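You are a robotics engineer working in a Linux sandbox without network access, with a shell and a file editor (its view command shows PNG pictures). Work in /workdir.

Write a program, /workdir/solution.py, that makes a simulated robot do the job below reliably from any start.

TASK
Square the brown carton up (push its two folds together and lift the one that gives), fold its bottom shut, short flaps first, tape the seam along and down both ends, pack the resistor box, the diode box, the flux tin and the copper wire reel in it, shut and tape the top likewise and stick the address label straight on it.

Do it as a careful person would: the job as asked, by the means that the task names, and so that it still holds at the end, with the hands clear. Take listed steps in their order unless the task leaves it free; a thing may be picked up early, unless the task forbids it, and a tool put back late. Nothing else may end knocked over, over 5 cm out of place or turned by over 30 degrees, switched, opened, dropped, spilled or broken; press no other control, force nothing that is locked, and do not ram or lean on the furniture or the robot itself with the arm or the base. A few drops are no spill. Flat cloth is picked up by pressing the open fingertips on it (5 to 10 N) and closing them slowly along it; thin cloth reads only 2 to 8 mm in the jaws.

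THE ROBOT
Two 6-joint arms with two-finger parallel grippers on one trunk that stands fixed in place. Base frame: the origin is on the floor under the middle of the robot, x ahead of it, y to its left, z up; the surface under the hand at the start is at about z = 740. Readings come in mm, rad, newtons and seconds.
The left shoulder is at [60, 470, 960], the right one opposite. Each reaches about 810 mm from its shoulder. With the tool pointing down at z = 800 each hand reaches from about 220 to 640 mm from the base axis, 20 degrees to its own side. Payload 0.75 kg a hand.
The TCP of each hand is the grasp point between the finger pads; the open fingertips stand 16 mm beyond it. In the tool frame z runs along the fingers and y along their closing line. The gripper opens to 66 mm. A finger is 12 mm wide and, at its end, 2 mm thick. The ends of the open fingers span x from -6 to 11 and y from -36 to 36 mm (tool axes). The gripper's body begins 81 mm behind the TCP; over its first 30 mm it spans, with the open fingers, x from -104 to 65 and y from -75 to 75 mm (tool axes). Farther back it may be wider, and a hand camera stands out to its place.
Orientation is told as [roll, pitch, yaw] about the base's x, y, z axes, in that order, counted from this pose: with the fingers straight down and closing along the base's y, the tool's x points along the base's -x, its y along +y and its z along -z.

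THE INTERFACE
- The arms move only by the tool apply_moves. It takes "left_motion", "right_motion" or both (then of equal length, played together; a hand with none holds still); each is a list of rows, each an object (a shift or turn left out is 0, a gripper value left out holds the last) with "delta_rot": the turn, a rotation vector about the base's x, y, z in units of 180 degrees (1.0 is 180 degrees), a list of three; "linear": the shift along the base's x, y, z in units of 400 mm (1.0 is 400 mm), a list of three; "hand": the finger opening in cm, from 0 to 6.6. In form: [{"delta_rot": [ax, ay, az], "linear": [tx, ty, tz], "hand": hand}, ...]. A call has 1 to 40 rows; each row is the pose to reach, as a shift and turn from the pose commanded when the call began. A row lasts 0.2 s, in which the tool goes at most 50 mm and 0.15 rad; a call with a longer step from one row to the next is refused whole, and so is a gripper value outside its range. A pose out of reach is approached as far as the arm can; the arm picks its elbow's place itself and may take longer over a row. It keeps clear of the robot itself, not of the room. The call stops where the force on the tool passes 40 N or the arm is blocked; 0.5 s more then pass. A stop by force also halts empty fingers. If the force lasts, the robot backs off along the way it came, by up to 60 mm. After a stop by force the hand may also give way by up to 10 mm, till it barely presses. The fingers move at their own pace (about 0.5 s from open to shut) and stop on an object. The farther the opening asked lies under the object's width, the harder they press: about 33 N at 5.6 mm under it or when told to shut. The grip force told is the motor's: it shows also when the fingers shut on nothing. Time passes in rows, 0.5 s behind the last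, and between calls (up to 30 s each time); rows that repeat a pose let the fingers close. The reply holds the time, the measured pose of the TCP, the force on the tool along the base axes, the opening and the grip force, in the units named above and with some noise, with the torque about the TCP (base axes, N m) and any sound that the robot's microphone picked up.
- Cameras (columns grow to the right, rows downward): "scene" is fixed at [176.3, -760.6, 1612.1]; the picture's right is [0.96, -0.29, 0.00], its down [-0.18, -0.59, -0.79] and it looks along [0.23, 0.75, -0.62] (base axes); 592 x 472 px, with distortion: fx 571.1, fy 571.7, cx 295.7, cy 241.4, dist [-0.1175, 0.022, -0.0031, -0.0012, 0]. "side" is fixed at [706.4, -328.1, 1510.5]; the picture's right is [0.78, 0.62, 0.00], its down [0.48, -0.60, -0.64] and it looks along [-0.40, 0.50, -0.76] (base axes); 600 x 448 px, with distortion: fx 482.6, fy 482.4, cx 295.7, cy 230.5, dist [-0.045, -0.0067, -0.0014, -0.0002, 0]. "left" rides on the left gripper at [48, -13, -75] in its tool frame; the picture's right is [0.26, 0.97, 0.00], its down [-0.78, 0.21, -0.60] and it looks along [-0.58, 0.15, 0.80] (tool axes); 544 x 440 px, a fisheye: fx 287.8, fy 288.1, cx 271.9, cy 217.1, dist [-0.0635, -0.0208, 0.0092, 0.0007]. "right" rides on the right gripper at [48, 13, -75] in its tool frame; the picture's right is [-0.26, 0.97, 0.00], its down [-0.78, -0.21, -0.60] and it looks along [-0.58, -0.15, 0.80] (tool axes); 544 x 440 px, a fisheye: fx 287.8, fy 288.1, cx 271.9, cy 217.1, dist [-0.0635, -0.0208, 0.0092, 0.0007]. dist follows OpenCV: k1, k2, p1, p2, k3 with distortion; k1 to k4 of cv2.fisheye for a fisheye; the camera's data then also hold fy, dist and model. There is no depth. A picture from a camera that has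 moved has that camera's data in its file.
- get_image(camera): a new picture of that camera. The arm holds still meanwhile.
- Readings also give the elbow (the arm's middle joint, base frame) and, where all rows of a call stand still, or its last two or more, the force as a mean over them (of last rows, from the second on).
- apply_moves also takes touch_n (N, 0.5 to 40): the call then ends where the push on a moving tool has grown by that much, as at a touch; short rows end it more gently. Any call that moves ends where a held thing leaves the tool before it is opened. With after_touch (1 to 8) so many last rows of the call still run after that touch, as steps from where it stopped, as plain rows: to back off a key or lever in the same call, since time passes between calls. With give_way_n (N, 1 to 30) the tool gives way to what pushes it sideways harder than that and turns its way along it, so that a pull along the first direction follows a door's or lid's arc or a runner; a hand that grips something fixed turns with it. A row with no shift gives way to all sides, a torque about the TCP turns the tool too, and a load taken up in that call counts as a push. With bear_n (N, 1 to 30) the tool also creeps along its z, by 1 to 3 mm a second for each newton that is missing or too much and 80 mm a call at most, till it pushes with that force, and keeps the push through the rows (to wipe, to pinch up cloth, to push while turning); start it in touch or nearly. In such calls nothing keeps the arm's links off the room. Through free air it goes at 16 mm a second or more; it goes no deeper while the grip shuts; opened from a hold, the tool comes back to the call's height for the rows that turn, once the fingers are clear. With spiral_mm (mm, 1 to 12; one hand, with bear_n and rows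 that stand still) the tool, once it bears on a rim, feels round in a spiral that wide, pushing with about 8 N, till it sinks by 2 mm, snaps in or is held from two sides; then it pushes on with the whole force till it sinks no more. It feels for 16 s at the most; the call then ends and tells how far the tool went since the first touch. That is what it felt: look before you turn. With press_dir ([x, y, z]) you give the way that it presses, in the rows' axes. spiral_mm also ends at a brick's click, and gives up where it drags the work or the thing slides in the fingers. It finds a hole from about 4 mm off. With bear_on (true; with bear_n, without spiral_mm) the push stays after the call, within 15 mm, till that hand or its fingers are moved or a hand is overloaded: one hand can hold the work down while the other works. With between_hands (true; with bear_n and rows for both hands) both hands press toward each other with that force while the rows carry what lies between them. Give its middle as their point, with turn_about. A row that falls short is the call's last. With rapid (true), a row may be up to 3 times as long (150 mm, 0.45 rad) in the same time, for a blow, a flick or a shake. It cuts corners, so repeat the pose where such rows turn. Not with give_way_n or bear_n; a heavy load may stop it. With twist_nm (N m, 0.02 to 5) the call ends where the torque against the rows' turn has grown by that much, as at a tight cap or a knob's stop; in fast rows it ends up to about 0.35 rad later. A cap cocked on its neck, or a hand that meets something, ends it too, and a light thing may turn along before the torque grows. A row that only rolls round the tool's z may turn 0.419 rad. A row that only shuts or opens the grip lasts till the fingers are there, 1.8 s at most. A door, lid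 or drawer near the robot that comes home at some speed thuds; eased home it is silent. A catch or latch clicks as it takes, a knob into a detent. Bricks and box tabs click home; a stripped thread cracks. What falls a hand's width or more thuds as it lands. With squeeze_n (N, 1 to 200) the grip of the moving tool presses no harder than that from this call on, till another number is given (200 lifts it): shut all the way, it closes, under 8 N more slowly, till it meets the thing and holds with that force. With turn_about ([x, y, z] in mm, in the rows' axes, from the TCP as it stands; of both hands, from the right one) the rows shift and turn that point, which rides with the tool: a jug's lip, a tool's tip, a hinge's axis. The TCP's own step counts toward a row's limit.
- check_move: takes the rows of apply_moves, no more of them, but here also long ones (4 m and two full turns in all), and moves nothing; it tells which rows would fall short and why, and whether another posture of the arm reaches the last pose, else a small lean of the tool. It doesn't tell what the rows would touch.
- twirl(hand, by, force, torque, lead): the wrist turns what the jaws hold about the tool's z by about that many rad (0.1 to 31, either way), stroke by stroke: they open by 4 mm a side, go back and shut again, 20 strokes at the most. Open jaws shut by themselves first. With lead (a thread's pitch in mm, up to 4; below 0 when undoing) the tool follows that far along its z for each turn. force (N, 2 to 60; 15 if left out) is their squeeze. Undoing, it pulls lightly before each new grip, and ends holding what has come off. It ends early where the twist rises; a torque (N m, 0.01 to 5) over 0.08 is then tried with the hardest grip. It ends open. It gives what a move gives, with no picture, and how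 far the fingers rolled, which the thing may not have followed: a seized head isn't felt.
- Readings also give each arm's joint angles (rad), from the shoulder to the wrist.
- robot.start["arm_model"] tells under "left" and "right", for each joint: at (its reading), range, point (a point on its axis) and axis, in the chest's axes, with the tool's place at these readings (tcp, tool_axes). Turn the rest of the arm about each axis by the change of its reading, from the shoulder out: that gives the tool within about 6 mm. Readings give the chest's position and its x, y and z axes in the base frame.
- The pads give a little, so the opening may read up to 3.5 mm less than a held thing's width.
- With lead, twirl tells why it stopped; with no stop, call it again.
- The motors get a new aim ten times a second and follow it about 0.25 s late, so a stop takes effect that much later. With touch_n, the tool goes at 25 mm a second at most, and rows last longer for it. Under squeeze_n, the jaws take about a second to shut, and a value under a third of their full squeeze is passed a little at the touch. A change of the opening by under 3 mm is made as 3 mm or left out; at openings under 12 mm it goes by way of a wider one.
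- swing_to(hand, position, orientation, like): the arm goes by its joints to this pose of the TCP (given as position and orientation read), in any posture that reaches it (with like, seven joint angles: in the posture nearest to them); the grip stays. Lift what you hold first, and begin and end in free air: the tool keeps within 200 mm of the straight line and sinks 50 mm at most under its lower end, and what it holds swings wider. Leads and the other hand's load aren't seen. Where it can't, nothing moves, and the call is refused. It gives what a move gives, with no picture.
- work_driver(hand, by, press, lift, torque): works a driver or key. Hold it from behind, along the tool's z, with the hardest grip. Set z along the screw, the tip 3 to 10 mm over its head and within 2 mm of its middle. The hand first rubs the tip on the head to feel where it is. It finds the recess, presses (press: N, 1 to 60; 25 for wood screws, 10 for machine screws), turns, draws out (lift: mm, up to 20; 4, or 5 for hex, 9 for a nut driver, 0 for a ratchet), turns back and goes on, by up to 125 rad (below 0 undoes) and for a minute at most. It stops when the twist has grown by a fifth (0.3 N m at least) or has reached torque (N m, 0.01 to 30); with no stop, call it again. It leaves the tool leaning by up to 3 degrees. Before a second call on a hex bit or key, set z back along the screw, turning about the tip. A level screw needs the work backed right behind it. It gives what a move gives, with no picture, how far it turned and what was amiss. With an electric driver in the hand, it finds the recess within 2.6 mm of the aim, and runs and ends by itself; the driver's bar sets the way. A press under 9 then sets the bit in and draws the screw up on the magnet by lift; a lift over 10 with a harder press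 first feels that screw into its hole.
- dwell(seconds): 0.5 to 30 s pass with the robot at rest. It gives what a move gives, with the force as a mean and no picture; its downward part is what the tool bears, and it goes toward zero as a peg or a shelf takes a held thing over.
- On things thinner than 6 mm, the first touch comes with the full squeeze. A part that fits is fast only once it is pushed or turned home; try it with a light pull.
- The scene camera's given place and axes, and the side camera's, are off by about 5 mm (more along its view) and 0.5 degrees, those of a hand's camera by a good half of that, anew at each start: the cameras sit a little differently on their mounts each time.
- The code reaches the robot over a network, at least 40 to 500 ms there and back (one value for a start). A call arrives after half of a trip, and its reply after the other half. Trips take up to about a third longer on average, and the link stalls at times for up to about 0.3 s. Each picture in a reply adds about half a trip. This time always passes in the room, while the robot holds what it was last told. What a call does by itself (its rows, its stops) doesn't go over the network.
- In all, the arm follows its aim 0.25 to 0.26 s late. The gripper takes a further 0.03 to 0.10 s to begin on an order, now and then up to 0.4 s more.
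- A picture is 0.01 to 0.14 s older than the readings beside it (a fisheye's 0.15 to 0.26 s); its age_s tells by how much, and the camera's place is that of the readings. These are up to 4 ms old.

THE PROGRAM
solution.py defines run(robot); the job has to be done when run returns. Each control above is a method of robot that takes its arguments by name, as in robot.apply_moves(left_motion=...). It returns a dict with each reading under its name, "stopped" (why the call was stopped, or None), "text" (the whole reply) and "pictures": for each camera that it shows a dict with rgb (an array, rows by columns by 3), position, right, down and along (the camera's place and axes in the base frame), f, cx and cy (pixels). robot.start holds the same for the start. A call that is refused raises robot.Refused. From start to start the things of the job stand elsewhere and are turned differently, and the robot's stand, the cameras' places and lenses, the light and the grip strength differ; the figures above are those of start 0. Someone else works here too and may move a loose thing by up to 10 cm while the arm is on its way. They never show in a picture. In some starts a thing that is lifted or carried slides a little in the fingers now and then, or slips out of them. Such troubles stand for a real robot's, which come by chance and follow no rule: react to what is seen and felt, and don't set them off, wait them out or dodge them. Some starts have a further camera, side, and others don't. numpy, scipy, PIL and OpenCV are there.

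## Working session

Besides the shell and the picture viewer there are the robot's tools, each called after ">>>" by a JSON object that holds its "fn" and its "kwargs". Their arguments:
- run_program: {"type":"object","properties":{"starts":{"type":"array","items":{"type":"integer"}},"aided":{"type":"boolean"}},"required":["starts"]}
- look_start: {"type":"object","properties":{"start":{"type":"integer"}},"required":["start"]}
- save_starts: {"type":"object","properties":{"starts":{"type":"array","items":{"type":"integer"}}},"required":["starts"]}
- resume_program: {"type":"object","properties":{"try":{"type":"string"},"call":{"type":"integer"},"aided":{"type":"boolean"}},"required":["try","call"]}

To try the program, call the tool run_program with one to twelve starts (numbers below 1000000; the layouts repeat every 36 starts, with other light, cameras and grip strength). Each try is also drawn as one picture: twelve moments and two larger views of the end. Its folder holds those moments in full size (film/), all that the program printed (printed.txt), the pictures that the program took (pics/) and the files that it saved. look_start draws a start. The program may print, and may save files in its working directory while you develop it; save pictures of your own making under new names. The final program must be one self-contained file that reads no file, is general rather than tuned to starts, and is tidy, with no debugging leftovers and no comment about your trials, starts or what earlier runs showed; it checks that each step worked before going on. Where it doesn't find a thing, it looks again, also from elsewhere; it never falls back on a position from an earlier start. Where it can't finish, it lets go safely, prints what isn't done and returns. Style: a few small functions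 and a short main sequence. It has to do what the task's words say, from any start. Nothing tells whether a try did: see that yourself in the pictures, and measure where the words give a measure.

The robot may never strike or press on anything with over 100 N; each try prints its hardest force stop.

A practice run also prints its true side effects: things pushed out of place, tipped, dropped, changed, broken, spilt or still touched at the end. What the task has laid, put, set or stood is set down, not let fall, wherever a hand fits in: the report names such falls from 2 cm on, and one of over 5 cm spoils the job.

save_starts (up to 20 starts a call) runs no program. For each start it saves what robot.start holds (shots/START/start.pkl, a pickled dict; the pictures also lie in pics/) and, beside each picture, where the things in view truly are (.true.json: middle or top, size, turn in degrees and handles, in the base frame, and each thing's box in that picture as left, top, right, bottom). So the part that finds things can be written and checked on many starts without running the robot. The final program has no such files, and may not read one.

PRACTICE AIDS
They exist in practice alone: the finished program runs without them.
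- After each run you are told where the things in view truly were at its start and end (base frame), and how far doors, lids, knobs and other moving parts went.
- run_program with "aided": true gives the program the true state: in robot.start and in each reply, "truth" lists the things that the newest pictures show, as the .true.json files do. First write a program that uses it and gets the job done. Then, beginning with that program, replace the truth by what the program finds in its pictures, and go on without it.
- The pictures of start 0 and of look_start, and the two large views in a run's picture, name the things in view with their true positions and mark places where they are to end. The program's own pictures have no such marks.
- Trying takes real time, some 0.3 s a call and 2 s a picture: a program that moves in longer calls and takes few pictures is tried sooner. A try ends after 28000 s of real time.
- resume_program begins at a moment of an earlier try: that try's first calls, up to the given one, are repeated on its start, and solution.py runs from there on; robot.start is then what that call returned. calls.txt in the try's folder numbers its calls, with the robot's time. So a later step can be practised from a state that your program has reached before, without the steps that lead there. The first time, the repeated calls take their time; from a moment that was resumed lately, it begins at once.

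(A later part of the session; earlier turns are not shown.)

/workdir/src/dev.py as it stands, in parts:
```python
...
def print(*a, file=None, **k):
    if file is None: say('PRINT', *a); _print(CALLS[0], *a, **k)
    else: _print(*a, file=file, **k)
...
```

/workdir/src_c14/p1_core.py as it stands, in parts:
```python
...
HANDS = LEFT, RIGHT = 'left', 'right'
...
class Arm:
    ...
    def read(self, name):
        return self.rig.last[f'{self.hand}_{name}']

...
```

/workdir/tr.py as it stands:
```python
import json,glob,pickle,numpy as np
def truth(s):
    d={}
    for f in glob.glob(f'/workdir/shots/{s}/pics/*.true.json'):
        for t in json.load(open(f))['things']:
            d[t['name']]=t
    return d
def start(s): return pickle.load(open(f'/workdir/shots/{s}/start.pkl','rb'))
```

```bash
cd /workdir && cat src/p3b_fit.py; cat src/dry.py
```

```text
# ---------------------------------------------------------------- what pictures show

BLURS = (6, 3, 1.5, 0.7)
# Colours as hues() tells them, less the table's, and how much each of the three values may differ.
TINTS = {'blue': ((-0.6, -0.73, -0.3), (0.3, 0.35, 0.8)), 'red': ((0.68, -0.2, -0.65), (0.3, 0.25, 0.8)),
         'yellow': ((0.08, 0.85, 0), (0.2, 0.4, 0.6)), 'orange': ((0.22, 0.5, -0.4), (0.15, 0.3, 0.6)),
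         'black': ((-0.18, -0.29, -1.5), (0.2, 0.2, 0.7)), 'pale': ((-0.22, -0.35, 0.2), (0.18, 0.18, 0.6)),
         'maroon': ((0.55, -0.22, -1.3), (0.3, 0.25, 0.9)), 'card': ((0, 0, -0.15), (0.1, 0.15, 0.35)),
         'slit': ((0, 0, -1.2), (0.3, 0.3, 0.6))}


def blurred(image, sigma):
    return cv2.GaussianBlur(np.float32(image), (0, 0), sigma)


def sample(image, pixels):
    """An image's values at pixels; 0 outside it."""
    flat = np.float32(pixels).reshape(-1, 2)
    rows = np.resize(flat, (len(flat) // 1000 + 1, 1000, 2))
    values = cv2.remap(image, rows, None, cv2.INTER_LINEAR).reshape(-1, *image.shape[2:])
    return values[:len(flat)].reshape(pixels.shape[:-1] + image.shape[2:])


def hues(view):
    """How red, how yellow and how bright each pixel is."""
    red, green, blue = cv2.split(np.log(blurred(view.rgb, 0.7) + 8))
    return np.dstack([red - green, green - blue, green])


def blind_spots(views):
    """Where a hand's pictures never show anything but its own black fingers and their rim."""
    brightest = np.max([cv2.blur(view.rgb[..., 1], (3, 3)) for view in views], axis=0)
    dark = brightest < 0.45 * np.sort(brightest, axis=None)[-30000]
    return cv2.dilate(np.uint8(dark), np.ones((7, 7))) > 0


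def table_colour(views, blind):
    spots = np.mgrid[300:640:10, -130:580:10, TABLE:TABLE + 1].reshape(3, -1).T
    found = np.vstack([sample(hues(view) * ~blind[..., None], view.pixels(spots)) for view in views])
    return np.median(found[found[:, 2] > 3], axis=0)


def prepare(view, blind, table):
    """Give a view its edges, from much blurred to sharp: their strength at twice their angle, and 1 if not blind."""
    view.blind, view.hues = blind, hues(view) - np.float32(table)
    dx, dy = (cv2.Sobel(view.hues, -1, *order) for order in ((1, 0), (0, 1)))
    power = (dx * dx + dy * dy).sum(2)
    usual = blurred(power, 3) + 8 * np.median(power[~blind])
    edges = np.dstack([(dy * dy - dx * dx).sum(2), -2 * (dx * dy).sum(2), usual]) * (~blind / usual)[..., None]
    view.edges = [blurred(edges, sigma) for sigma in BLURS]
    return view


def tint_maps(view, tint, wanted):
    """How much each pixel has a tint, or lacks it, from much blurred to sharp."""
    middle, spread = TINTS[tint]
    like = np.exp(-norm((view.hues - middle) / spread) ** 4 / 4)
    return [blurred((like if wanted else 1 - like) * ~view.blind, sigma) for sigma in BLURS]


def on_edges(view, pieces, level):
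    """For each piece of a line: how well it lies on an edge that runs its way, whether it is in view, its length."""
    ends = view.pixels(pieces)
    run, middle = (ends[..., 1, :] - ends[..., 0, :]) @ (1, 1j) + 0.01, (ends[..., 0, :] + ends[..., 1, :]) / 2
    found = sample(view.edges[level], middle)
    return (found[..., :2] @ (1, -1j) * run / run.conj()).real, found[..., 2], abs(run)


# ---------------------------------------------------------------- patterns, and where they fit

def strokes(ends, count=8):
    """Lines cut into short pieces, all given by their ends."""
    ends = np.reshape(ends, (-1, 2, 3))
    points = np.linspace(ends[:, 0], ends[:, 1], count + 1)
    return np.stack([points[:-1], points[1:]], axis=2).reshape(-1, 2, 3)


def rectangle(x, y, z, half_x, half_y):
    corners = (x, y, z) + vec((-1, -1, 0), (1, -1, 0), (1, 1, 0), (-1, 1, 0)) * (half_x, half_y, 0)
    return strokes(np.stack([corners, np.roll(corners, 1, axis=0)], axis=1), 6)


def circle(x, y, z, radius, first=0, last=360, count=24):
    angles = np.linspace(first, last, count + 1)
    points = (x, y, z) + radius * np.c_[cos(angles), sin(angles), 0 * angles]
    return np.stack([points[:-1], points[1:]], axis=1)


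def good_pattern(name):
    """A pattern holds a thing's edges, and lines on and round it with the tint that they have or lack."""
    (x, y, z), tint = vec(*GOODS[name]) / 2, dict(zip(GOODS, ('blue', 'red', 'yellow', 'black')))[name]
    if x == y:
        return [circle(0, 0, z, x)], [(circle(0, 0, z, x - 5), tint, True), (circle(0, 0, z, x + 6), tint, False)]
    return ([rectangle(0, 0, z, x, y), rectangle(0, -0.24 * y, z, x - 3, 0.62 * y)],
            [(rectangle(0, 0, z, x - 1.5, y - 1.5), tint, True), (rectangle(x / 2, 0.7 * y, z, x / 3, 2), tint, True),
             (rectangle(0, -0.24 * y, z, x - 7, 0.4 * y), 'pale', True)])


LABEL = ([rectangle(0, 0, 0, 57, 38)],
         [(rectangle(0, 0, 0, 52, 33), 'pale', True), (rectangle(0, 0, 0, 62, 43), 'pale', False)])
SLITS = strokes([(-125, 35, 3), (-53, 35, 3), (53, 35, 3), (125, 35, 3)])
FLAT = ([rectangle(0, 0, 3, 127, 187), SLITS],
        [(SLITS, 'slit', True), (np.vstack([SLITS + 10 * Y, SLITS - 10 * Y, SLITS * (0.35, 1, 1)]), 'card', True)])
# The tape gun from above: its handle, the roll on its hub, and the roller.
ROLLER = vec(142.5, -51.5, 0)
GUN = ([rectangle(-89, -18, 15, 64, 11), circle(39, 9.5, 25, 36), circle(39, 9.5, 25, 53), circle(*ROLLER + 27 * Z, 11)],
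       [(rectangle(-89, -18, 18, 59, 6), 'red', True), (circle(39, 9.5, 25, 30), 'red', True),
        (circle(39, 9.5, 25, 45), 'orange', True)])
# The gun when it has fallen on its face: the plate hides most of the roll.
UPSET_GUN = ([rectangle(-89, 18, 15, 64, 11), circle(39, -9.5, 23, 53, -160, -20, 10),
              strokes([(-36, 33, 29), (-36, -23, 29)])],
             [(rectangle(-95, 18, 18, 53, 6), 'red', True), (circle(39, -9.5, 23, 45, -140, -40, 8), 'orange', True),
              (circle(39, 15, 29, 15), 'red', False)])
# The gun from below, as the hand that holds it sees it: the end of its plate, the handle and the roll.
HELD_GUN = ([strokes([(-36.3, -33, -29), (-36.3, 23, -29), (-36.3, -33, -25.5), (-36.3, 23, -25.5),
                      (-36.3, 23, -29), (0, 23, -29), (-152, -25, -10), (-152, -11, -10),
                      (-145, -7.2, -11), (-45, -7.2, -11), (-145, -28.8, -11), (-45, -28.8, -11)]),
             circle(39, 9.5, 26, 53, 125, 188, 8), circle(39, 9.5, -23, 53.3, 90, 135, 4)],
            [(rectangle(-96, -18, -13, 51, 7), 'maroon', True), (circle(39, 9.5, 18, 53, 120, 165, 4), 'orange', True),
             (strokes([(-147, -3, -13), (-45, -3, -13), (-157, -25, -10), (-157, -11, -10)]), 'maroon', False)])


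def pattern_score(pattern, views, place):
    """A function that tells how well a pattern fits in each view; place(points, ways) puts it in the room."""
    pieces, patches = np.vstack(pattern[0]), pattern[1]
    maps = [[tint_maps(view, *patch[1:]) for patch in patches] for view in views]

    def score(ways, level):
        edges, spots, rows = place(pieces, ways), [place(patch[0].mean(1), ways) for patch in patches], []
        for view, tints in zip(views, maps):
            found, in_view, _ = np.mean(on_edges(view, edges, level), axis=-1)
            colours = [sample(tint[level], view.pixels(points)).mean(1) for tint, points in zip(tints, spots)]
            rows.append(np.prod(colours, axis=0) ** (1 / len(colours)) * (0.3 + found / (in_view + 0.1)))
        return np.array(rows)
    return score


def best_of(score, ways, level, count):
    scores = np.hstack([score(some, level).sum(0) for some in np.array_split(ways, len(ways) // 500 + 1)])
    return ways[np.argsort(-scores)[:count]]


def search(score, ways, step, rounds):
    """Improve the best ways by trying others round each; a round gives the sharpness and how many are kept."""
    rng = np.random.default_rng(0)
    for level, kept in rounds:
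        best = best_of(score, ways, level, kept)[:, None]
        near = np.hstack([best, best + rng.normal(size=(len(best), 16 + 60 // kept, len(step))) * step * BLURS[level]])
        ways = near[range(len(best)), score(np.vstack(near), level).sum(0).reshape(len(best), -1).argmax(1)]
    return ways[0]


ROUNDS = (0, 40), (1, 40), (1, 20), (2, 10), (2, 5), (3, 2), (3, 1), (3, 1)


def round_about(way, spread, count):
    return np.vstack([way, way + np.random.default_rng(0).uniform(-1, 1, (count, len(way))) * spread])


def placed(points, ways, z):
    """Points of a thing for each of its ways (x, y, yaw) to stand."""
    R = Rotation.from_euler('z', ways[:, 2:], degrees=True).as_matrix()
    moved = points.reshape(-1, 3) @ R.transpose(0, 2, 1) + np.c_[ways[:, :2], np.full(len(ways), z)][:, None]
    return moved.reshape(len(ways), *points.shape)


def in_hand(points, ways):
    """Points of the gun in the tool frame, for each way (its angle, the TCP's place on it) to hold it."""
    R = Rotation.from_euler('y', ways[:, :1], degrees=True).as_matrix() @ DOWN
    return ((points.reshape(-1, 3) - ways[:, None, 1:]) @ R.transpose(0, 2, 1)).reshape(len(ways), *points.shape)


def locate(pattern, views, low, high, yaws, least=0.7, **shape):
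    """The place between two level corners where a pattern fits, or None."""
    score = pattern_score(pattern, views, lambda points, ways: placed(points, ways, low[2]))
    grid = np.mgrid[low[0]:high[0]:7, low[1]:high[1]:7, :1].reshape(3, -1).T
    ways = best_of(score, np.vstack([grid + (0, 0, yaw) for yaw in yaws]), 0, 1500)
    way = search(score, ways, vec(0.6, 0.6, np.ptp(yaws) ** 0.5 / 20), ROUNDS[1:])
    QUALITY[:] = score(way[None], 3)[:, 0]
    if score(way[None], 3).max() > least:
        return Place((*way[:2], low[2]), way[2], **shape)


QUALITY = []


def fit_good(g, name, views):
    length, width, height = size = GOODS[name]
    yaws = range(-180, 180, 20) if length > width else [0]
    return locate(good_pattern(name), views, (230, -200, TABLE + height / 2), (720, 420), yaws, size=size)


def fit_packed(g, name, views):
    length, width, height = size = GOODS[name]
    yaws, (x, y, _) = range(-180, 180, 20) if length > width else [0], g.carton.p
    return locate(good_pattern(name), views, (x - 100, y - 70, TABLE + 8 + height / 2), (x + 100, y + 70), yaws, size=size)


def fit_label(g, views):
    return locate(LABEL, views, (450, -150, TABLE + 75), (680, 220), range(-30, 31, 10), 0.85)


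def fit_stuck(g, views):
    top = g.carton.point(0, 0, 55)
    return locate(LABEL, views, top - (80, 80, 0), top + (80, 80, 0), g.carton.yaw + np.arange(-30, 31, 10), 0.6)


def fit_gun(g, views):
    yaws = range(-120, 121, 10) if g.gun else range(-40, 41, 8)
    return (locate(GUN, views, (300, 380, TABLE + 29), (650, 700), yaws, 1, face=1)
            or locate(UPSET_GUN, views, (300, 380, TABLE + 27), (650, 700), yaws, 0.8, face=-1))


def fit_roll(g, views):
    """The place of the gun's roll, however the gun lies."""
    spots = np.mgrid[280:700:5, 380:720:5, 815:816][..., 0].transpose(1, 2, 0)
    orange = blurred(np.max([sample(tint_maps(view, 'orange', True)[3], view.pixels(spots)) for view in views], 0), 6)
    QUALITY[:] = [orange.max()]
    if orange.max() > 0.1:
        return Place(spots.reshape(-1, 3)[orange.argmax()], 0)


def fit_grip(g, view):
    """The angle that the gun has swung by in the jaws, and its roller in the tool frame."""
    p, R = view.tool
    score = pattern_score(HELD_GUN, [view], lambda points, ways: p + in_hand(points, ways) @ R.T)
    way = search(score, round_about(vec(112, -105, -18, -3), (30, 25, 2, 16), 6000), vec(0.2, 0.4, 0.15, 0.3), ROUNDS)
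    QUALITY[:] = score(way[None], 3)[:, 0]
    if score(way[None], 3).max() > 0.7:
        return way[0], in_hand(ROLLER, way[None])[0]


# ---------------------------------------------------------------- fitting the carton

def in_sight(eye, pieces, blocks):
    """The pieces that no block hides from an eye."""
    p, R, half = map(np.array, zip(*blocks))
    start, way = (eye - p)[:, None] @ R, (pieces.mean(1) - eye) @ R + 1e-9
    reach = (half[:, None] - 0.3) / abs(way)
    enter, leave = (-start / way - reach).max(2), (-start / way + reach).min(2)
    return pieces[~(enter < np.minimum(leave, 1)).any(0)]


def shares(ends):
    """A weight for each piece in a picture, so that pieces on top of each other count once."""
    a, b = np.complex64(ends @ (1, 1j)).T
    run = b - a + 0.01
    off = ((a + b)[:, None] - (a + b)) / (2 * run)
    i, j = np.nonzero((abs(off.real) < 0.5) & (abs(off.imag) < 6 / abs(run)))
    return 1 / np.bincount(i, np.exp(-(off.imag[i, j] * abs(run[j])) ** 2 / 8) * np.cos(np.angle(run[i] / run[j])) ** 8)


def carton_score(box, views, doubt=0.0):
    """A function that tells, in pixels of edge, how well a carton of this shape fits at ways near its own."""
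    plates = carton_plates(box.shape)
    edges = edges_of(plates)
    pieces = strokes(edges[norm(edges[:, 1] - edges[:, 0]) > 6])
    shown = [in_sight(box.local(view.p), pieces, plates) for view in views]
    weights = [shares(view.pixels(box.p + its @ box.R.T)) for view, its in zip(views, shown)]

    def score(ways, level):
        rows = [on_edges(view, placed(its, ways, box.p[2]), level) for view, its in zip(views, shown)]
        return np.array([(found - doubt * in_view) * length @ w for (found, in_view, length), w in zip(rows, weights)])
    return score


def merit(box, views, level=3, doubt=0.0):
    return carton_score(box, views, doubt)(vec([*box.p[:2], box.yaw]), level).sum()


def align(box, views, spread, count, rounds):
    ways = np.vstack([round_about(vec(*box.p[:2], box.yaw), np.divide(spread, k), count // k ** 2) for k in (1, 4)])
    way = search(carton_score(box, views), ways, vec(0.6, 0.6, 0.3), rounds)
    return Place((*way[:2], box.p[2]), way[2], **box.shape)


def refine(expected, views):
    """Move the carton, shear it and turn its flaps till it fits."""
    def best(trials, level, doubt=0.0):
        return max(trials, key=lambda trial: merit(trial, views, level, doubt) - 3 * abs(trial.shape['shear'] - shear)
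                   - 0.5 * sum(abs(trial.shape[flap] - expected.shape[flap]) for flap in HINGES))

    shear = expected.shape['shear']
    box = align(expected, views, (120, 110, 36), 6000, ROUNDS[:5])
    box = best([align(box.shifted(shear=shear + more), views, (12, 12, 4), 150, ROUNDS[4:7]) for more in range(-8, 9, 4)], 2)
    folded = expected.shape['left'] > 38
    if folded:
        box = best([box.shifted(left=angle, right=angle) for angle in (47, 90)], 2, 0.2)
    loose = () if box.shape['lie'] != 'standing' or box.shape['left'] == 90 else ('left', 'right') if folded else HINGES
    for level, changes in ((1, range(-54, 55, 6)), (2, range(-9, 10, 3)), (3, range(-2, 3))):
        for flap in loose:
            most = 115 if HINGES[flap][0][0] else 62
            box = best([box.shifted(**{flap: min(most, box.shape[flap] + more)}) for more in changes], level)
        box = best([box.shifted(shear=box.shape['shear'] + more) for more in range(-2, 3)], max(level, 2))
        box = align(box, views, (0, 0, 0), 0, [(max(level, 2), 1)] * 3)
    return box


def fit_carton(g, views):
    """The carton as it is expected, or else lying as it did when it was last seen, or None."""
    guesses = [g.carton] + [g.seen] * bool(g.seen and abs(g.seen.p[2] - g.carton.p[2]) > 5)
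    for guess in guesses:
        if guess is None or guess.shape['shear'] < 10:
            flat = locate(FLAT, views, (270, 90, TABLE + 5), (610, 400), range(-40, 41, 5), 0.55, **FLAT_SHAPE)
            return flat and align(flat, views, (3, 3, 1), 50, ROUNDS[4:])
        box = refine(guess, views)
        QUALITY[:] = [merit(box, views) / (merit(box, views) - merit(box, views, doubt=1))]
        if merit(box, views, doubt=0.48) > 0:
            return box


# Spots that the tape has to cover, in the shut carton's frame, each with the normal of its face.
SEAM = np.array([(114, 0, z, *X) for z in (13, 30, 45)] + [(x, 0, 55, *Z) for x in np.linspace(102, -102, 13)]
                + [(-114, 0, z, *-X) for z in (45, 30, 13)])


def tape_seen(box, views):
    """Whether each spot of the seam is more orange than the card to both sides of it."""
    points, normals = box.p + SEAM[:, :3] @ box.R.T, SEAM[:, 3:] @ box.R.T
    seen = np.zeros(len(SEAM), bool)
    for view in views:
        across = points[:, None] + np.outer((-45, -11, 11, 45), box.R[:, 1])
        red, _, blue = sample(np.float32(cv2.blur(view.rgb, (3, 3))), view.pixels(across)).T
        pale = (blue + 1) / (red + 1)
        facing = ((view.p - points) * normals).sum(1) > 0.2 * norm(view.p - points)
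        seen |= facing & (pale[1:3].min(0) < 0.82 * pale[[0, 3]].min(0))
    return seen
# offline kinematic dry run: python3 src/dry.py layout [verbose]
import sys,time; sys.path.insert(0,'/workdir')
for f in ('p1_core','p2_camera','p3_find','p3b_fit','p3c_look','p4_steps','p5_main'): exec(compile(open(f'/workdir/src/{f}.py').read(),f,'exec'))
from tr import truth,start
import pickle
np.set_printoptions(precision=2,suppress=True,linewidth=170)
def where():
    f=sys._getframe(); o=[]
    while f:
        if f.f_code.co_filename in('p4_steps','p3c_look') and f.f_code.co_name not in('attempt','<lambda>','first_found','looks'): o.append(f.f_code.co_name)
        if f.f_code.co_name=='travel' and 'travel' not in o: o.append('travel')
        f=f.f_back
    return '/'.join(o[::-1])
class Fake:
    class Refused(Exception): pass
    def __init__(s,n):
        st=start(n%36); s.q={h:np.delete(st[h+'_joint angles'],2) for h in HANDS}; s.w={h:66 for h in HANDS}; s.t=0; s.n=0; s.worst={}; s.start=s.reply(); s.T=truth(n%36); s.pics=0; rng=np.random.default_rng(n); c=rng.normal(0,5,3)*(1,1,0)*(n>35)
        for t in s.T.values():
            if 'centre' in t: t['centre']=t['centre']+c+rng.normal(0,2,3)*(1,1,0)*(n>35)
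        n%=36
        T=s.T; pl=[t for k,t in T.items() if 'black banana' in k]; s.dx=50*(n in(17,24,29))-50*(n==15); s.dy=50*(n in (11,12,14,16,24,26,29,31,32))
    def reply(s):
        r=dict(stopped=None,text='heard: rip, rip',t=s.t)
        for h in HANDS:
            p,R=forward(h,s.q[h]); r.update({h+'_position':p,h+'_orientation':Rotation.from_matrix(R@DOWN).as_euler('xyz'),h+'_joint angles':np.insert(s.q[h],2,0),h+'_gripper_width':s.w[h]})
        return r
    def note(s,k,v): key=(where(),k); s.worst[key]=min(s.worst.get(key,1e9),v)
    def check(s,hs):
        B={h:arm_balls(h,s.q[h]) for h in HANDS}; a,b=B.values(); s.note('gap',(norm(a[:,None,:3]-b[:,:3])-a[:,None,3]-b[:,3]).min()+10)
        for h in hs:
            b=B[h]; body=np.vstack([b[:15],b[17:19],b[21:]]); g=s.g
            s.note(h[0]+'lim',200*leeway(s.q[h])); s.note(h[0]+'wall',(640+s.dy-b[:,1]-b[:,3]).min()); s.note(h[0]+'card',((670+s.dx+np.maximum(b[:,2]-740,0)*.4-b[:,0])*.93-b[:,3]).min())
            s.note(h[0]+'plate',clearance(b[:-2],[(vec(0,0,700),np.eye(3),vec(150,600,133))]+BASES)); s.note(h[0]+'table',(body[:,2]-body[:,3]-740).min()); s.note(h[0]+'rear',b[23,0]+80)
            if g.label: s.note(h[0]+'feeder',clearance(b,fixtures(g)))
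            goods=[block_of(p) for k,p in g.known.items() if k in GOODS]
            if goods and not any(k in where() for k in('park','pack')): s.note(h[0]+'goods',clearance(b,goods)+5)
            if g.carton and ('travel' in where() or 'label' in where() or 'pick' in where() or 'gun' in where()): s.note(h[0]+'carton',clearance(b if 'travel' in where() else body,g.blocks))
    def apply_moves(s,**m):
        s.n+=1; base={k[:-7]:forward(k[:-7],s.q[k[:-7]]) for k in m}
        for rows in zip(*m.values()):
            for h,r in zip(base,rows):
                q=inverse(h,(base[h][0]+400*vec(*r['linear']),cv2.Rodrigues(np.pi*vec(*r['delta_rot']))[0]@base[h][1]),s.q[h][4]); s.note(h[0]+'jump',100*(.6-abs(q-s.q[h]).max())); s.q[h]=q
                if 'hand' in r: s.w[h]=max(10*r['hand'],(22 if 'gun' in where() or 'roll' in where() else 48 if 'pick' in where() else 4))
            s.t+=.2; s.check(base)
        s.t+=.8; return s.reply()
    def swing_to(s,hand,position,orientation,like): s.n+=1; s.t+=2; s.q[hand]=inverse(hand,(vec(*position),Rotation.from_euler('xyz',orientation).as_matrix()@DOWN),like[5]); return s.reply()
    def dwell(s,seconds): s.n+=1; s.t+=seconds; return s.reply()
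def photograph(arm): arm.rig.robot.pics+=1; arm.rig.robot.n+=2; arm.blind=np.zeros(1,bool); return arm
def prepare(v,*a): return v
def blind_spots(v): return np.zeros(1,bool)
def table_colour(v,b): return 0
def fit_errors(v): return np.zeros((2,12)),1
def fit_good(g,name,v):
    t=g.robot.T.get(name,{'centre':[300,0,755],'yaw':90}); return g.known.get(name) or Place(t['centre'],t['yaw'],size=GOODS[name])
def fit_packed(g,n,v): return n in DONE
DONE=set(); _pack=pack
def pack(g,n): _pack(g,n); DONE.add(n)
def fit_stuck(g,v): return g.carton
def fit_label(g,v): t=g.robot.T['address label']; return Place(t['centre'],t['yaw']+90)
def fit_gun(g,v): t=g.robot.T.get('red tape gun',{'centre':[443+g.robot.dx,550+g.robot.dy,769],'yaw':0}); return Place(t['centre'],t['yaw'],face=1)
def fit_grip(g,v): return hanging(122)
def fit_carton(g,v):
    if g.carton: return g.carton.shifted()
    t=g.robot.T['brown carton inside']; yaw=t['yaw']+90; return carton_at(vec(*t['top'][:2],745)+turn(Z,yaw)@(45,-75,0),yaw,lie='lying',shear=2)
def tape_seen(b,v): return np.ones(19,bool)
_pf=press_folds
def press_folds(*a): return 0*_pf(*a)
_slide=slide
def slide(arm,a,b,f):
    _slide(arm,a,b,f); g=arm.rig
    if f==6:
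        n=min(g.known,key=lambda n:norm(g.known[n].p-a[0])); g.known[n]=Place(g.known[n].p+b[0]-a[0],g.known[n].yaw,**g.known[n].shape); print(' RAKE',n[0],arm.hand[0],end='')
_ps=parking_spot
LAST=[None]
def parking_spot(*a): r=_ps(*a); LAST[0]=r[1]; return r
_sd=set_down
def set_down(arm,p,above):
    _sd(arm,p,above); g=arm.rig
    if above==110: g.known[next(n for n in GOODS if GOODS[n]==LAST[0].shape['size'])]=LAST[0]
_park=park
def park(g,name,*x):
    b=g.known[name]; r=_park(g,name,*x); a=g.known[name]
    if a is not b or not r: print(' ',name[0],'%d,%d'%tuple(b.p[:2]),'>%d,%d,%d'%(*a.p[:2],a.yaw) if r else 'NOROOM',end='')
    return r
_Rig=Rig
def Rig(robot): robot.g=_Rig(robot); return robot.g
def rooms(g):
    o=[]; g.carton=carton_at((355,285,792.5),5,closed=True,left=-50,right=-50)
    while g.known:
        r,n=max((best_grasp(LEFT,g.known[n],obstacles(g,n))[0],n) for n in GOODS if n in g.known); o.append('%s%d%s'%(n[0],r,'WAY'*int(in_the_way(g,outline(g.known[n],0))))); del g.known[n]
    print(' |',*o,end='')
if len(sys.argv)>2 and sys.argv[2]=='park': JOB=JOB[1:2]+(rooms,)
elif len(sys.argv)>2 and sys.argv[2]=='pack': JOB=JOB[1:2]+(lambda g:setattr(g,'carton',carton_at((345,285,792.5),5,closed=True,left=-50,right=-50)),pack_goods,lambda g:setattr(g,'carton',carton_at((378,186,792.5),35,closed=True,left=90,right=90,near=90,far=90)),stick_label)
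elif len(sys.argv)>2: JOB=JOB[1:]
for n in eval('('+sys.argv[1]+',)'):
    r=Fake(n); DONE.clear(); t=time.time(); print(n,end=''); run(r); print('  calls',r.n,'pics',r.pics,'t',round(r.t),'cpu',round(time.time()-t)); by={}
    for (w,k),v in r.worst.items():
        if v<12 and not(k.endswith('carton') and v>0): by.setdefault(w,[]).append('%s %d'%(k,v))
    for w,l in by.items(): print('     ',w,':',', '.join(l))
```

```bash
cd /workdir && cat mk.py; cat src/dev.py; cat src/x4.py; cat off.py; cat ed.py; cat d.sh
```

```text
# python3 mk.py [final] [stop=K] [real=carton,good] [quit] [resume=RUN:STAGE] [x=extra.py]
import sys,re,pickle,zlib,base64,glob
o=dict(a.split('=') if '=' in a else (a,1) for a in sys.argv[1:])
P=['p1_core','p2_camera','p3_find','p3b_fit','p3c_look','p4_steps','p5_main']; rd=lambda f:open(f'/workdir/src/{f}.py').read()
s=''.join(map(rd,P))
if 'final' not in o:
    res=''
    if 'resume' in o:
        SS=[]
        for one in o['resume'].split(','):
            run,st=one.split(':')
            for d in sorted(glob.glob(f'/workdir/runs/{run}')):
                S=pickle.load(open(d+'/states.pkl','rb')).get(int(st))
                if S: SS.append(S); print('resume',d.split('/')[-1],'call',S['call'])
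        res=base64.b64encode(zlib.compress(pickle.dumps(SS))).decode()
    names=[n for n in re.findall(r'^def (\w+)',rd('p4_steps')+rd('p3c_look'),re.M) if n not in('require','step','first_found','looks','survey','look')]
    real=o.get('real','all'); real='carton,good,label,gun,grip,tape,packed,stuck,roll' if real=='all' else real
    s+=f"\nSTOP={o.get('stop',99)}; REAL={real.split(',')}; QUIT={o.get('quit',0)}; TRACE={o.get('trace',0)}; STEPNAMES={set(names)}\nRESUME='{res}'\n"+rd('dev')
    if 'x' in o: s+='\n'+rd(o['x'])
compile(s,'s','exec'); open('/workdir/solution.py','w').write(s)


# ================================================================ DEV HARNESS
import pickle, base64, zlib, sys, time
LOG, STATES, CALLS = [], {}, [0]
I = lambda v: ','.join('%d' % round(x) for x in v)
def say(*a):
    with open('dev.txt', 'a') as f: print('%d' % CALLS[0], *a, file=f)
def whence():
    f = sys._getframe(); o = []
    while f:
        n = f.f_code.co_name
        if n in STEPNAMES and n not in o: o.append(n)
        f = f.f_back
    return '/'.join(o[::-1])
_call = Rig.call
def call(self, name, **a):
    CALLS[0] += 1
    _call(self, name, **a)
    t = self.last['text']
    if name != 'get_image' and name != 'dwell':
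        extra = ' '.join(l for l in t.split('\n') if 'heard' in l or 'out of reach' in l)
        say('   .', whence(), 't%d' % self.last['t'], *['%s %s e%s F%s w%.0f' % (h[0], I(a_.tip()), I(a_.error()[:3]), I(a_.read('ft_force')), a_.width())
            for h, a_ in self.arms.items() if h + '_motion' in a or a.get('hand') == h], self.last['stopped'] or '', extra)
Rig.call = call
_photograph = photograph
def photograph(arm):
    v = _photograph(arm); v.truth = {t['name']: t for t in arm.rig.last.get('truth', [])}
    v.record = dict(hand=v.hand, q=v.q, picture=arm.rig.last['pictures'][arm.hand], offsets=arm.offsets, mount=arm.mount, call=CALLS[0], width=arm.width(),
                    other={h: (a.joints() + a.offsets, a.width()) for h, a in arm.rig.arms.items()})
    if 'calibrate' in whence(): LOG.append(dict(kind='cal', views=[v.record]))
    return v
def truths(g, views, enough):
    T = {}
    for v in views: T.update(v.truth)
    for c in ('side', 'scene'):
        if enough(T) or not AIDED[0]: break
        if c in CAMS: g.call('get_image', camera=c); T.update({t['name']: t for t in g.last['truth']})
    return T
def plain(x):
    if isinstance(x, Place): return ('Place', x.p, x.yaw, x.shape)
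    if isinstance(x, dict): return {k: plain(v) for k, v in x.items()}
    return x
def rich(x):
    if isinstance(x, tuple) and len(x) == 4 and isinstance(x[0], str): return Place(x[1], x[2], **x[3])
    if isinstance(x, dict): return {k: rich(v) for k, v in x.items()}
    return x
def show(x):
    if x is None: return 'None'
    if isinstance(x, Place): return '%s y%.0f ' % (I(x.p), x.yaw) + ' '.join(k[0] + (v if isinstance(v, str) else '%d' % v) for k, v in x.shape.items() if k != 'size')
    if isinstance(x, tuple): return 'a%.0f %s' % (x[0], I(x[1]))
    return str(x)
WALLS = ('front', 'back', 'left', 'right')
def wall_centres(T):
    ax = [-vec(*T[k]['axis']) for k in ('brown carton left wall', 'brown carton right wall', 'brown carton back wall') if k in T]
    if not ax: return None, {}
    a = ax[0] / norm(ax[0]); C = {}
    for w in WALLS:
        t = T.get('brown carton' if w == 'front' else f'brown carton {w} wall')
        if t: C[w] = vec(*t['centre']); continue
        for end, s in (('top', 1), ('bottom', -1)):
            t = T.get(f'brown carton {w} {end} flap')
            if t: C[w] = vec(*t['pivot']) - s * a * (51 if w in ('front', 'back') else 47)
    return a, C
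def true_carton(g, views):
    def enough(T):
        a, C = wall_centres(T)
        return len(C) == 4 and (sum('top flap' in k for k in T) == 4 or sum('bottom flap' in k for k in T) == 4)
    T = truths(g, views, enough); a, C = wall_centres(T)
    if len(C) < 3: return None, T
    for w, o, p, q in (('front', 'back', 'left', 'right'), ('back', 'front', 'left', 'right'), ('left', 'right', 'front', 'back'), ('right', 'left', 'front', 'back')):
        if w not in C: C[w] = C[p] + C[q] - C[o]
    c = sum(C.values()) / 4; u = C['left'] - C['right']; u /= norm(u)
    lie = 'standing' if abs(a[2]) > .7 else 'on end' if abs(u[2]) > .7 else 'lying'
    d = u if lie == 'standing' else a; yaw = np.degrees(np.arctan2(d[1], d[0])); ref = 25 if lie == 'standing' else 0
    yaw = (yaw - ref + 90) % 180 - 90 + ref; F = turn(Z, yaw) @ LIES[lie]; up = 'top' if a @ F[:, 2] > 0 else 'bottom'; low = 'bottom' if up == 'top' else 'top'
    loc = {w: (C[w] - c) @ F for w in WALLS}; names = {}
    names['near'], names['far'] = sorted(('left', 'right'), key=lambda w: loc[w][0]); names['right'], names['left'] = sorted(('front', 'back'), key=lambda w: loc[w][1])
    w = loc[names['left']] - loc[names['right']]; th = next(180 - T[k]['now'] if 'back' in k else T[k]['now'] for k in ('brown carton right wall', 'brown carton left wall', 'brown carton back wall') if k in T)
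    shear = th if (w[0] > 0) == (th < 90) else 180 - th
    prior = g.carton.shape if g.carton else {}
    flaps = {k: T.get(f'brown carton {w} {up} flap', {'now': prior.get(k, 0)})['now'] for k, w in names.items()}
    tilt = np.degrees(np.arccos(min(1, abs((a if lie == 'standing' else u if lie == 'on end' else np.cross(a, u))[2]))))
    return carton_at(c, yaw, lie=lie, shear=shear, closed=up == 'top', **flaps, tilt=tilt), T
def true_good(g, name, views):
    T = truths(g, views, lambda T: name in T); t = T.get(name)
    return t and Place(t['centre'], t['yaw'], size=GOODS[name]), T
def true_label(g, views):
    T = truths(g, views, lambda T: 'address label' in T); t = T.get('address label')
    return t and Place(t['centre'], t['yaw'] + 90), T
def true_gun(g, views):
    T = truths(g, views, lambda T: 'red tape gun' in T); t = T.get('red tape gun')
    return t and Place(t['centre'], t['yaw'], tilt=t['tilt']), T
true_roll = true_gun
def true_grip(g, view):
    T = truths(g, [view], lambda T: 'red tape gun' in T); t = T.get('red tape gun'); p, R = g.left.pose()
    if not t: return None, T
    c, h = (vec(*t['centre']) - p) @ R, (vec(*t['handles'][0]) - p) @ R; d = c - h
    a = np.degrees(np.arctan2(d[2], -d[0])); b = np.degrees(np.arcsin(d[1] / norm(d)) - np.arctan2(17, 93))
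    return (a, c + gun_axes(a) @ turn(Z, b) @ (142.5, -51.5, 0)), T
def wrap(kind):
    real, true = globals().get('fit_' + kind), globals()['true_' + kind]
    def fit(g, *a):
        views = a[-1] if isinstance(a[-1], list) else [a[-1]]; prior = plain(dict(seen=g.seen, carton=g.carton, known=g.known, gun=g.gun, grip=g.grip, label=g.label))
        t0 = time.process_time(); got = real(g, *a) if kind in REAL else None; dt = time.process_time() - t0
        t, T = true(g, *a) if AIDED[0] else (None, {})
        LOG.append(dict(kind=kind, args=a[:-1], views=[v.record for v in views], prior=prior, true=plain(t), T=T, got=plain(got), where=whence(), call=CALLS[0]))
        say(whence(), kind, *a[:-1], 'TRUE', show(t), *(['GOT', show(got), 'q' + I(100 * np.array(QUALITY)), '%.1fs' % dt] if kind in REAL else []))
        return got if kind in REAL else t
    globals()['fit_' + kind] = fit
true_packed, true_stuck = true_good, true_label
for kind in ('carton', 'good', 'label', 'gun', 'grip', 'packed', 'stuck', 'roll'): wrap(kind)
_print = print
def print(*a, file=None, **k):
    if file is None: say('PRINT', *a); _print(CALLS[0], *a, **k)
    else: _print(*a, file=file, **k)
AIDED, CAMS, FAILS = [True], ['scene'], []
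def state(g):
    return dict(g={k: plain(getattr(g, k)) for k in vars(g) if k not in ('robot', 'last', 'arms', 'left', 'right', 'survey', 'taken')}, cams=CAMS,
                arms={h: {k: v for k, v in vars(a).items() if k != 'rig'} for h, a in g.arms.items()}, call=CALLS[0], t=g.last['t'])
_roll_tape = roll_tape
def roll_tape(g, box):
    n = CALLS[0]; _roll_tape(g, box); print('rips', [l.count('rip') for l in open('dev.txt') if ' . ' in l and 'roll_tape' in l and int(l.split()[0]) > n and 'rip' in l])
_go = Arm.go
def trace(g, want):
    T = truths(g, [], lambda T: 'red tape gun' in T and len(wall_centres(T)[1]) == 4); t = T.get('red tape gun'); a, C = wall_centres(T)
    if not t or len(C) < 4: return say('TRACE none')
    c = sum(C.values()) / 4; u = C['left'] - C['right']; yaw = (np.degrees(np.arctan2(u[1], u[0])) + 65) % 180 - 65; top = Place(c + 55 * Z, yaw)
    d = vec(*t['centre']) - t['handles'][0]; d /= norm(d); y = g.left.pose()[1][:, 1]; z = np.cross(d, y); z /= norm(z); z *= np.sign(z @ g.left.pose()[1] @ gun_axes(g.grip[0])[:, 2])
    G = np.c_[d, np.cross(z, d), z] @ turn(Z, -10.4); r = top.local(t['centre'] + G @ ROLLER); A = top.R.T @ G
    say('TRACE want', I(want), 'roller', I(r), 'axis x%.0f z%.0f' % (np.degrees(A[0, 2]), np.degrees(A[2, 2])), 'lean %.0f' % np.degrees(np.arctan2(-A[0, 0], -A[2, 0])), 'box', I(c[:2]), '%.1f' % yaw, 'gy%d t%d' % (t['yaw'], t['tilt']),
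        'flaps', I([T[k]['now'] for k in T if ('front' in k or 'back' in k) and 'flap' in k and T[k]['centre'][2] > c[2]]), g.sounds.replace('heard:', ''))
def go(self, *poses, **k):
    f = sys._getframe(1); _go(self, *poses, **k)
    if TRACE and f.f_code.co_name == 'roll': s = self.rig.sounds; trace(self.rig, f.f_locals['points'][-1]); self.rig.sounds = s
Arm.go = go
_tape_seen = tape_seen
def tape_seen(box, views):
    r = _tape_seen(box, views); LOG.append(dict(kind='tape', views=[v.record for v in views], true=plain(box), where=whence(), call=CALLS[0])); return r
_untaped = untaped
def untaped(g):
    r = _untaped(g); print('bare', r); return r if 'tape' in REAL else []
def run(robot):
    g = Rig(robot); AIDED[0] = 'truth' in robot.start; first = 0
    try:
        if RESUME:
            S = min(pickle.loads(zlib.decompress(base64.b64decode(RESUME))), key=lambda S: sum(norm(d['q'] - d['offsets'] - g.arms[h].joints()) for h, d in S['arms'].items()) + abs(S.get('t', g.last['t']) - g.last['t']) / 100); first = S['stage']; CALLS[0] = S['call']; CAMS[:] = S['cams']
            vars(g).update(rich(S['g']))
            for h, d in S['arms'].items(): vars(g.arms[h]).update(d)
        else:
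            CAMS[:] = list(robot.start['pictures'])
            for arm in g.arms.values(): arm.anchor()
        for k, stage in enumerate(STAGES):
            if k < first: continue
            STATES[k] = dict(state(g), stage=k); STATES[k] = pickle.loads(pickle.dumps(STATES[k])); say('STAGE', k, stage, 't%d' % g.last['t'])
            if k == STOP: break
            eval(stage)
        else: g.travel({}); print('DONE t%d' % g.last['t'])
    except (Setback, Unfinished) as what:
        print('Not done:', what, 'stage', k)
        if not QUIT: withdraw(g)
    finally:
        pickle.dump(STATES, open('states.pkl', 'wb')); pickle.dump(LOG, open('log.pkl', 'wb'))
SHUT = ['fold_shorts(g)', 'fold_longs(g)', 'tape(g)']
STAGES = (['calibrate(g)', 'clear_table(g)', 'square_up(g)', 'stand_on_top(g)', 'push_shorts_singly(g)'] + SHUT + ['tip_over(g)', 'stand_on_bottom(g)', 'pack_all(g)'] + SHUT + ['stick_label(g)'])
_withdraw = withdraw
def withdraw(g):
    FAILS.append(1)
    if len(FAILS) == QUIT: raise Unfinished('QUIT')
    _withdraw(g)
def expt(g):
    for a in g.arms.values(): a.q = a.joints()
    for a in g.arms.values(): a.anchor()
    g.gun = Place((545, 634, 769), 0)
    try: find_gun(g)
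    except Setback: pass
    raise Unfinished('end')
STAGES[7] = 'expt(g)'
# offline helpers: from off import *
import sys,pickle,glob,time,numpy as np
np.set_printoptions(precision=1,suppress=True,linewidth=170)
for f in ('p1_core','p2_camera','p3_find','p3b_fit'): exec(compile(open(f'/workdir/src/{f}.py').read(),f,'exec'))
def log(run): return pickle.load(open(glob.glob(f'/workdir/runs/{run}/log.pkl')[0],'rb'))
def view(r):
    v=View(r['hand'],r['q'],r['picture']).correct(r['offsets'],r['mount']); v.rec=r; return v
def rich(x):
    if isinstance(x,tuple) and len(x)==4 and isinstance(x[0],str): return Place(x[1],x[2],**x[3])
    if isinstance(x,dict): return {k:rich(v) for k,v in x.items()}
    return x
def mont(ims,cols,name='a',scale=1):
    ims=[cv2.resize(np.ascontiguousarray(i),None,fx=scale,fy=scale,interpolation=cv2.INTER_AREA if scale<1 else cv2.INTER_CUBIC) if scale!=1 else i for i in ims]
    while len(ims)%cols: ims.append(0*ims[0])
    cv2.imwrite(f'/workdir/v/{name}.png',np.vstack([np.hstack(ims[i:i+cols]) for i in range(0,len(ims),cols)])[...,::-1])
def line(im,v,a,b,col=(0,255,0),s=1):
    P=v.pixels(np.linspace(a,b,12)); cv2.polylines(im,[np.int32(((P+.5)*s-.5)*16)],False,col,1,cv2.LINE_AA,4)
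def ortho(v,G,z,hx,hy,s=1):
    u,w=np.meshgrid(np.arange(-hx,hx,1/s)+.5/s,np.arange(hy,-hy,-1/s)-.5/s)
    return sample(v.rgb,v.pixels(G.p+np.stack([u,w,0*u+z],-1)@G.R.T)).copy()
import types,os
RUNS=[d.split('/')[-1] for d in sorted(glob.glob('/workdir/runs/0[89]*')+glob.glob('/workdir/runs/1*')) if os.path.exists(d+'/log.pkl') and open(d+'/dev.txt').read(400).count('STAGE 0') and d.split('/')[-1]>='085']
def blinds(L):
    B={}
    for h in HANDS:
        vs=[view(e['views'][0]) for e in L[:20] if e['views'][0]['hand']==h]; b=blind_spots(vs)
        B[h]=b,table_colour(vs,b)
    return B
def prep(e,B):
    vs=[view(r) for r in e['views']]
    for v in vs: prepare(v,*B[v.hand])
    g=types.SimpleNamespace(**rich(e.get('prior',{}))); return g,vs
def sh(x):
    if x is None: return 'None'
    if isinstance(x,tuple): return 'a%.0f %s'%(x[0],x[1])
    return '%s y%.0f '%(x.p.round().astype(int),x.yaw)+' '.join(k[0]+(v[:2] if isinstance(v,str) else '%d'%v) for k,v in x.shape.items() if k not in('size','closed','tilt'))
def draw(im,v,pieces,col,s=1):
    for P in v.pixels(pieces): cv2.polylines(im,[np.int32(((P+.5)*s-.5)*16)],False,col,1,cv2.LINE_AA,4)
def drawbox(im,v,box,col,s=1):
    pl=carton_plates(box.shape); pc=in_sight(box.local(v.p),strokes(edges_of(pl)),pl); draw(im,v,box.p+pc@box.R.T,col,s)
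def big(v,s): return cv2.resize(v.rgb,None,fx=s,fy=s,interpolation=cv2.INTER_CUBIC)
# from ed import *; f('p4_steps'); sub(a,b); between(a,b,new); save()
S={}
def f(name): save(); S['p']=f'/workdir/src/{name}.py'; S['s']=open(S['p']).read()
def sub(a,b,n=1):
    c=S['s'].count(a); assert c>=1,('missing',a); assert n==0 or c==n,('count',c,a)
    S['s']=S['s'].replace(a,b)
def between(a,b,new):
    s=S['s']; i=s.index(a); j=s.index(b,i) if b else len(s); S['s']=s[:i]+new+s[j:]
def save():
    if S: open(S['p'],'w').write(S['s'])
#!/bin/bash
# d.sh RUN START FROM TO [grep -v pattern]
awk -v a=$3 -v b=$4 '$1>=a && $1<=b' /workdir/runs/$1_start$2/dev.txt | sed -E 's/ +\. / /; s/(clear_table|square_up|pack_all|stand_on_top|stand_on_bottom)\///; s/ +$//' | cut -c1-170
```

```bash
cd /workdir && python3 - <<'E'
s=open('src/dry.py').read()
s=s.replace("_slide=slide\n","""_cf=cage_folds
def cage_folds(g,floor):
    try: return _cf(g,floor)
    except Setback: return dict.fromkeys(HANDS,floor)
_slide=slide
_rake=rake
def rake(*a): print(' GUNRAKE',end='')
""")
open('src/dry.py','w').write(s)
E
timeout 550 python3 src/dry.py "0,11,15,17,24,29" x 2>&1 | cut -c1-200
```

```text
0  r 322,143 NOROOM  d 362,37 >348,-13,-30  f 406,-71 >411,-90,-90  r 322,143 NOROOM  c 324,-79 >348,-97,-90  r 322,143 NOROOM  d 348,-13 >383,-27,0  r 322,143 >306,-20,-90  calls 883 pics 113 t 1527 
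      clear_table/park/set_down : lfeeder 8
      square_up/cage_folds : ltable 0, rtable -9, rfeeder -4, rgoods -15
      square_up/pop/press_folds : ltable -5
      tip_over : rfeeder -5
      pack_all/pack_goods/pack/pick : lfeeder 5
      shut/fold_shorts/push_shorts/fold : rlim 7
      shut/tape/line_up/steer : rfeeder -2
      stick_label/take_label : rfeeder -5
      stick_label/lay_label : rcarton -21
11  r 330,131 NOROOM  d 440,62 >483,-60,-30  f 408,-56 >413,-74,-90  r 330,131 >336,-74,0  calls 831 pics 107 t 1436 cpu 13
      clear_table/park/pick : lfeeder 5
      clear_table/park/set_down : lfeeder 4
      square_up/cage_folds : ltable 0, rtable -9, rgoods 1
      square_up/pop/press_folds : ltable -5
      pack_all/pack_goods/pack/pick : lfeeder 4
      shut/fold_shorts/push_shorts/fold : rlim 7
      stick_label/take_label : rfeeder -5
      stick_label/lay_label : rcarton -16
15  d 398,-7 >396,-29,-30  calls 767 pics 101 t 1343 cpu 10
      clear_table/park/pick : lfeeder -1
      square_up/cage_folds : ltable 1, rtable -9, rfeeder -4, rgoods -10
      square_up/pop/press_folds : ltable -5
      pack_all/pack_goods/pack/pick : lfeeder 8
      shut/fold_shorts/push_shorts/fold : rlim 7
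      shut/tape/line_up/steer : rfeeder -2
      stick_label/take_label : rfeeder -5
      stick_label/lay_label : rcarton -21
17  r 407,38 >392,-32,-30  d 493,31 >490,3,0  calls 803 pics 104 t 1391 cpu 11
      square_up/cage_folds : ltable 0, rtable -9, rgoods -18
      square_up/pop/press_folds : ltable -5
      shut/fold_shorts/push_shorts/fold : rlim 7
      stick_label/take_label : rfeeder -5
      stick_label/lay_label : gap 9, rcarton -19
24  r 359,74 >359,-1,-30 RAKE d l  d 467,33 >471,6,-30  calls 818 pics 106 t 1435 cpu 12
      clear_table/park/pick : lfeeder 8
      clear_table/park/set_down : lfeeder 0
      clear_table/park/draw_out/slide : lfeeder -1
      square_up/cage_folds : ltable 0, rtable -9, rgoods -19
      square_up/pop/press_folds : ltable -5
      pack_all/pack_goods/pack/pick : lfeeder 1
      shut/fold_shorts/push_shorts/fold : rlim 7
      stick_label/take_label : rfeeder -5
      stick_label/lay_label : rcarton -15
29  r 361,56 >513,-42,-30  calls 767 pics 101 t 1361 cpu 11
      clear_table/park/set_down : lfeeder 9
      square_up/cage_folds : ltable 0, rtable -9, rgoods 7
      square_up/pop/press_folds : ltable -5
      pack_all/pack_goods/pack/pick : lfeeder 11
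      shut/fold_shorts/push_shorts/fold : rlim 7
      stick_label/take_label : rfeeder -5
      stick_label/lay_label : rcarton -15
```

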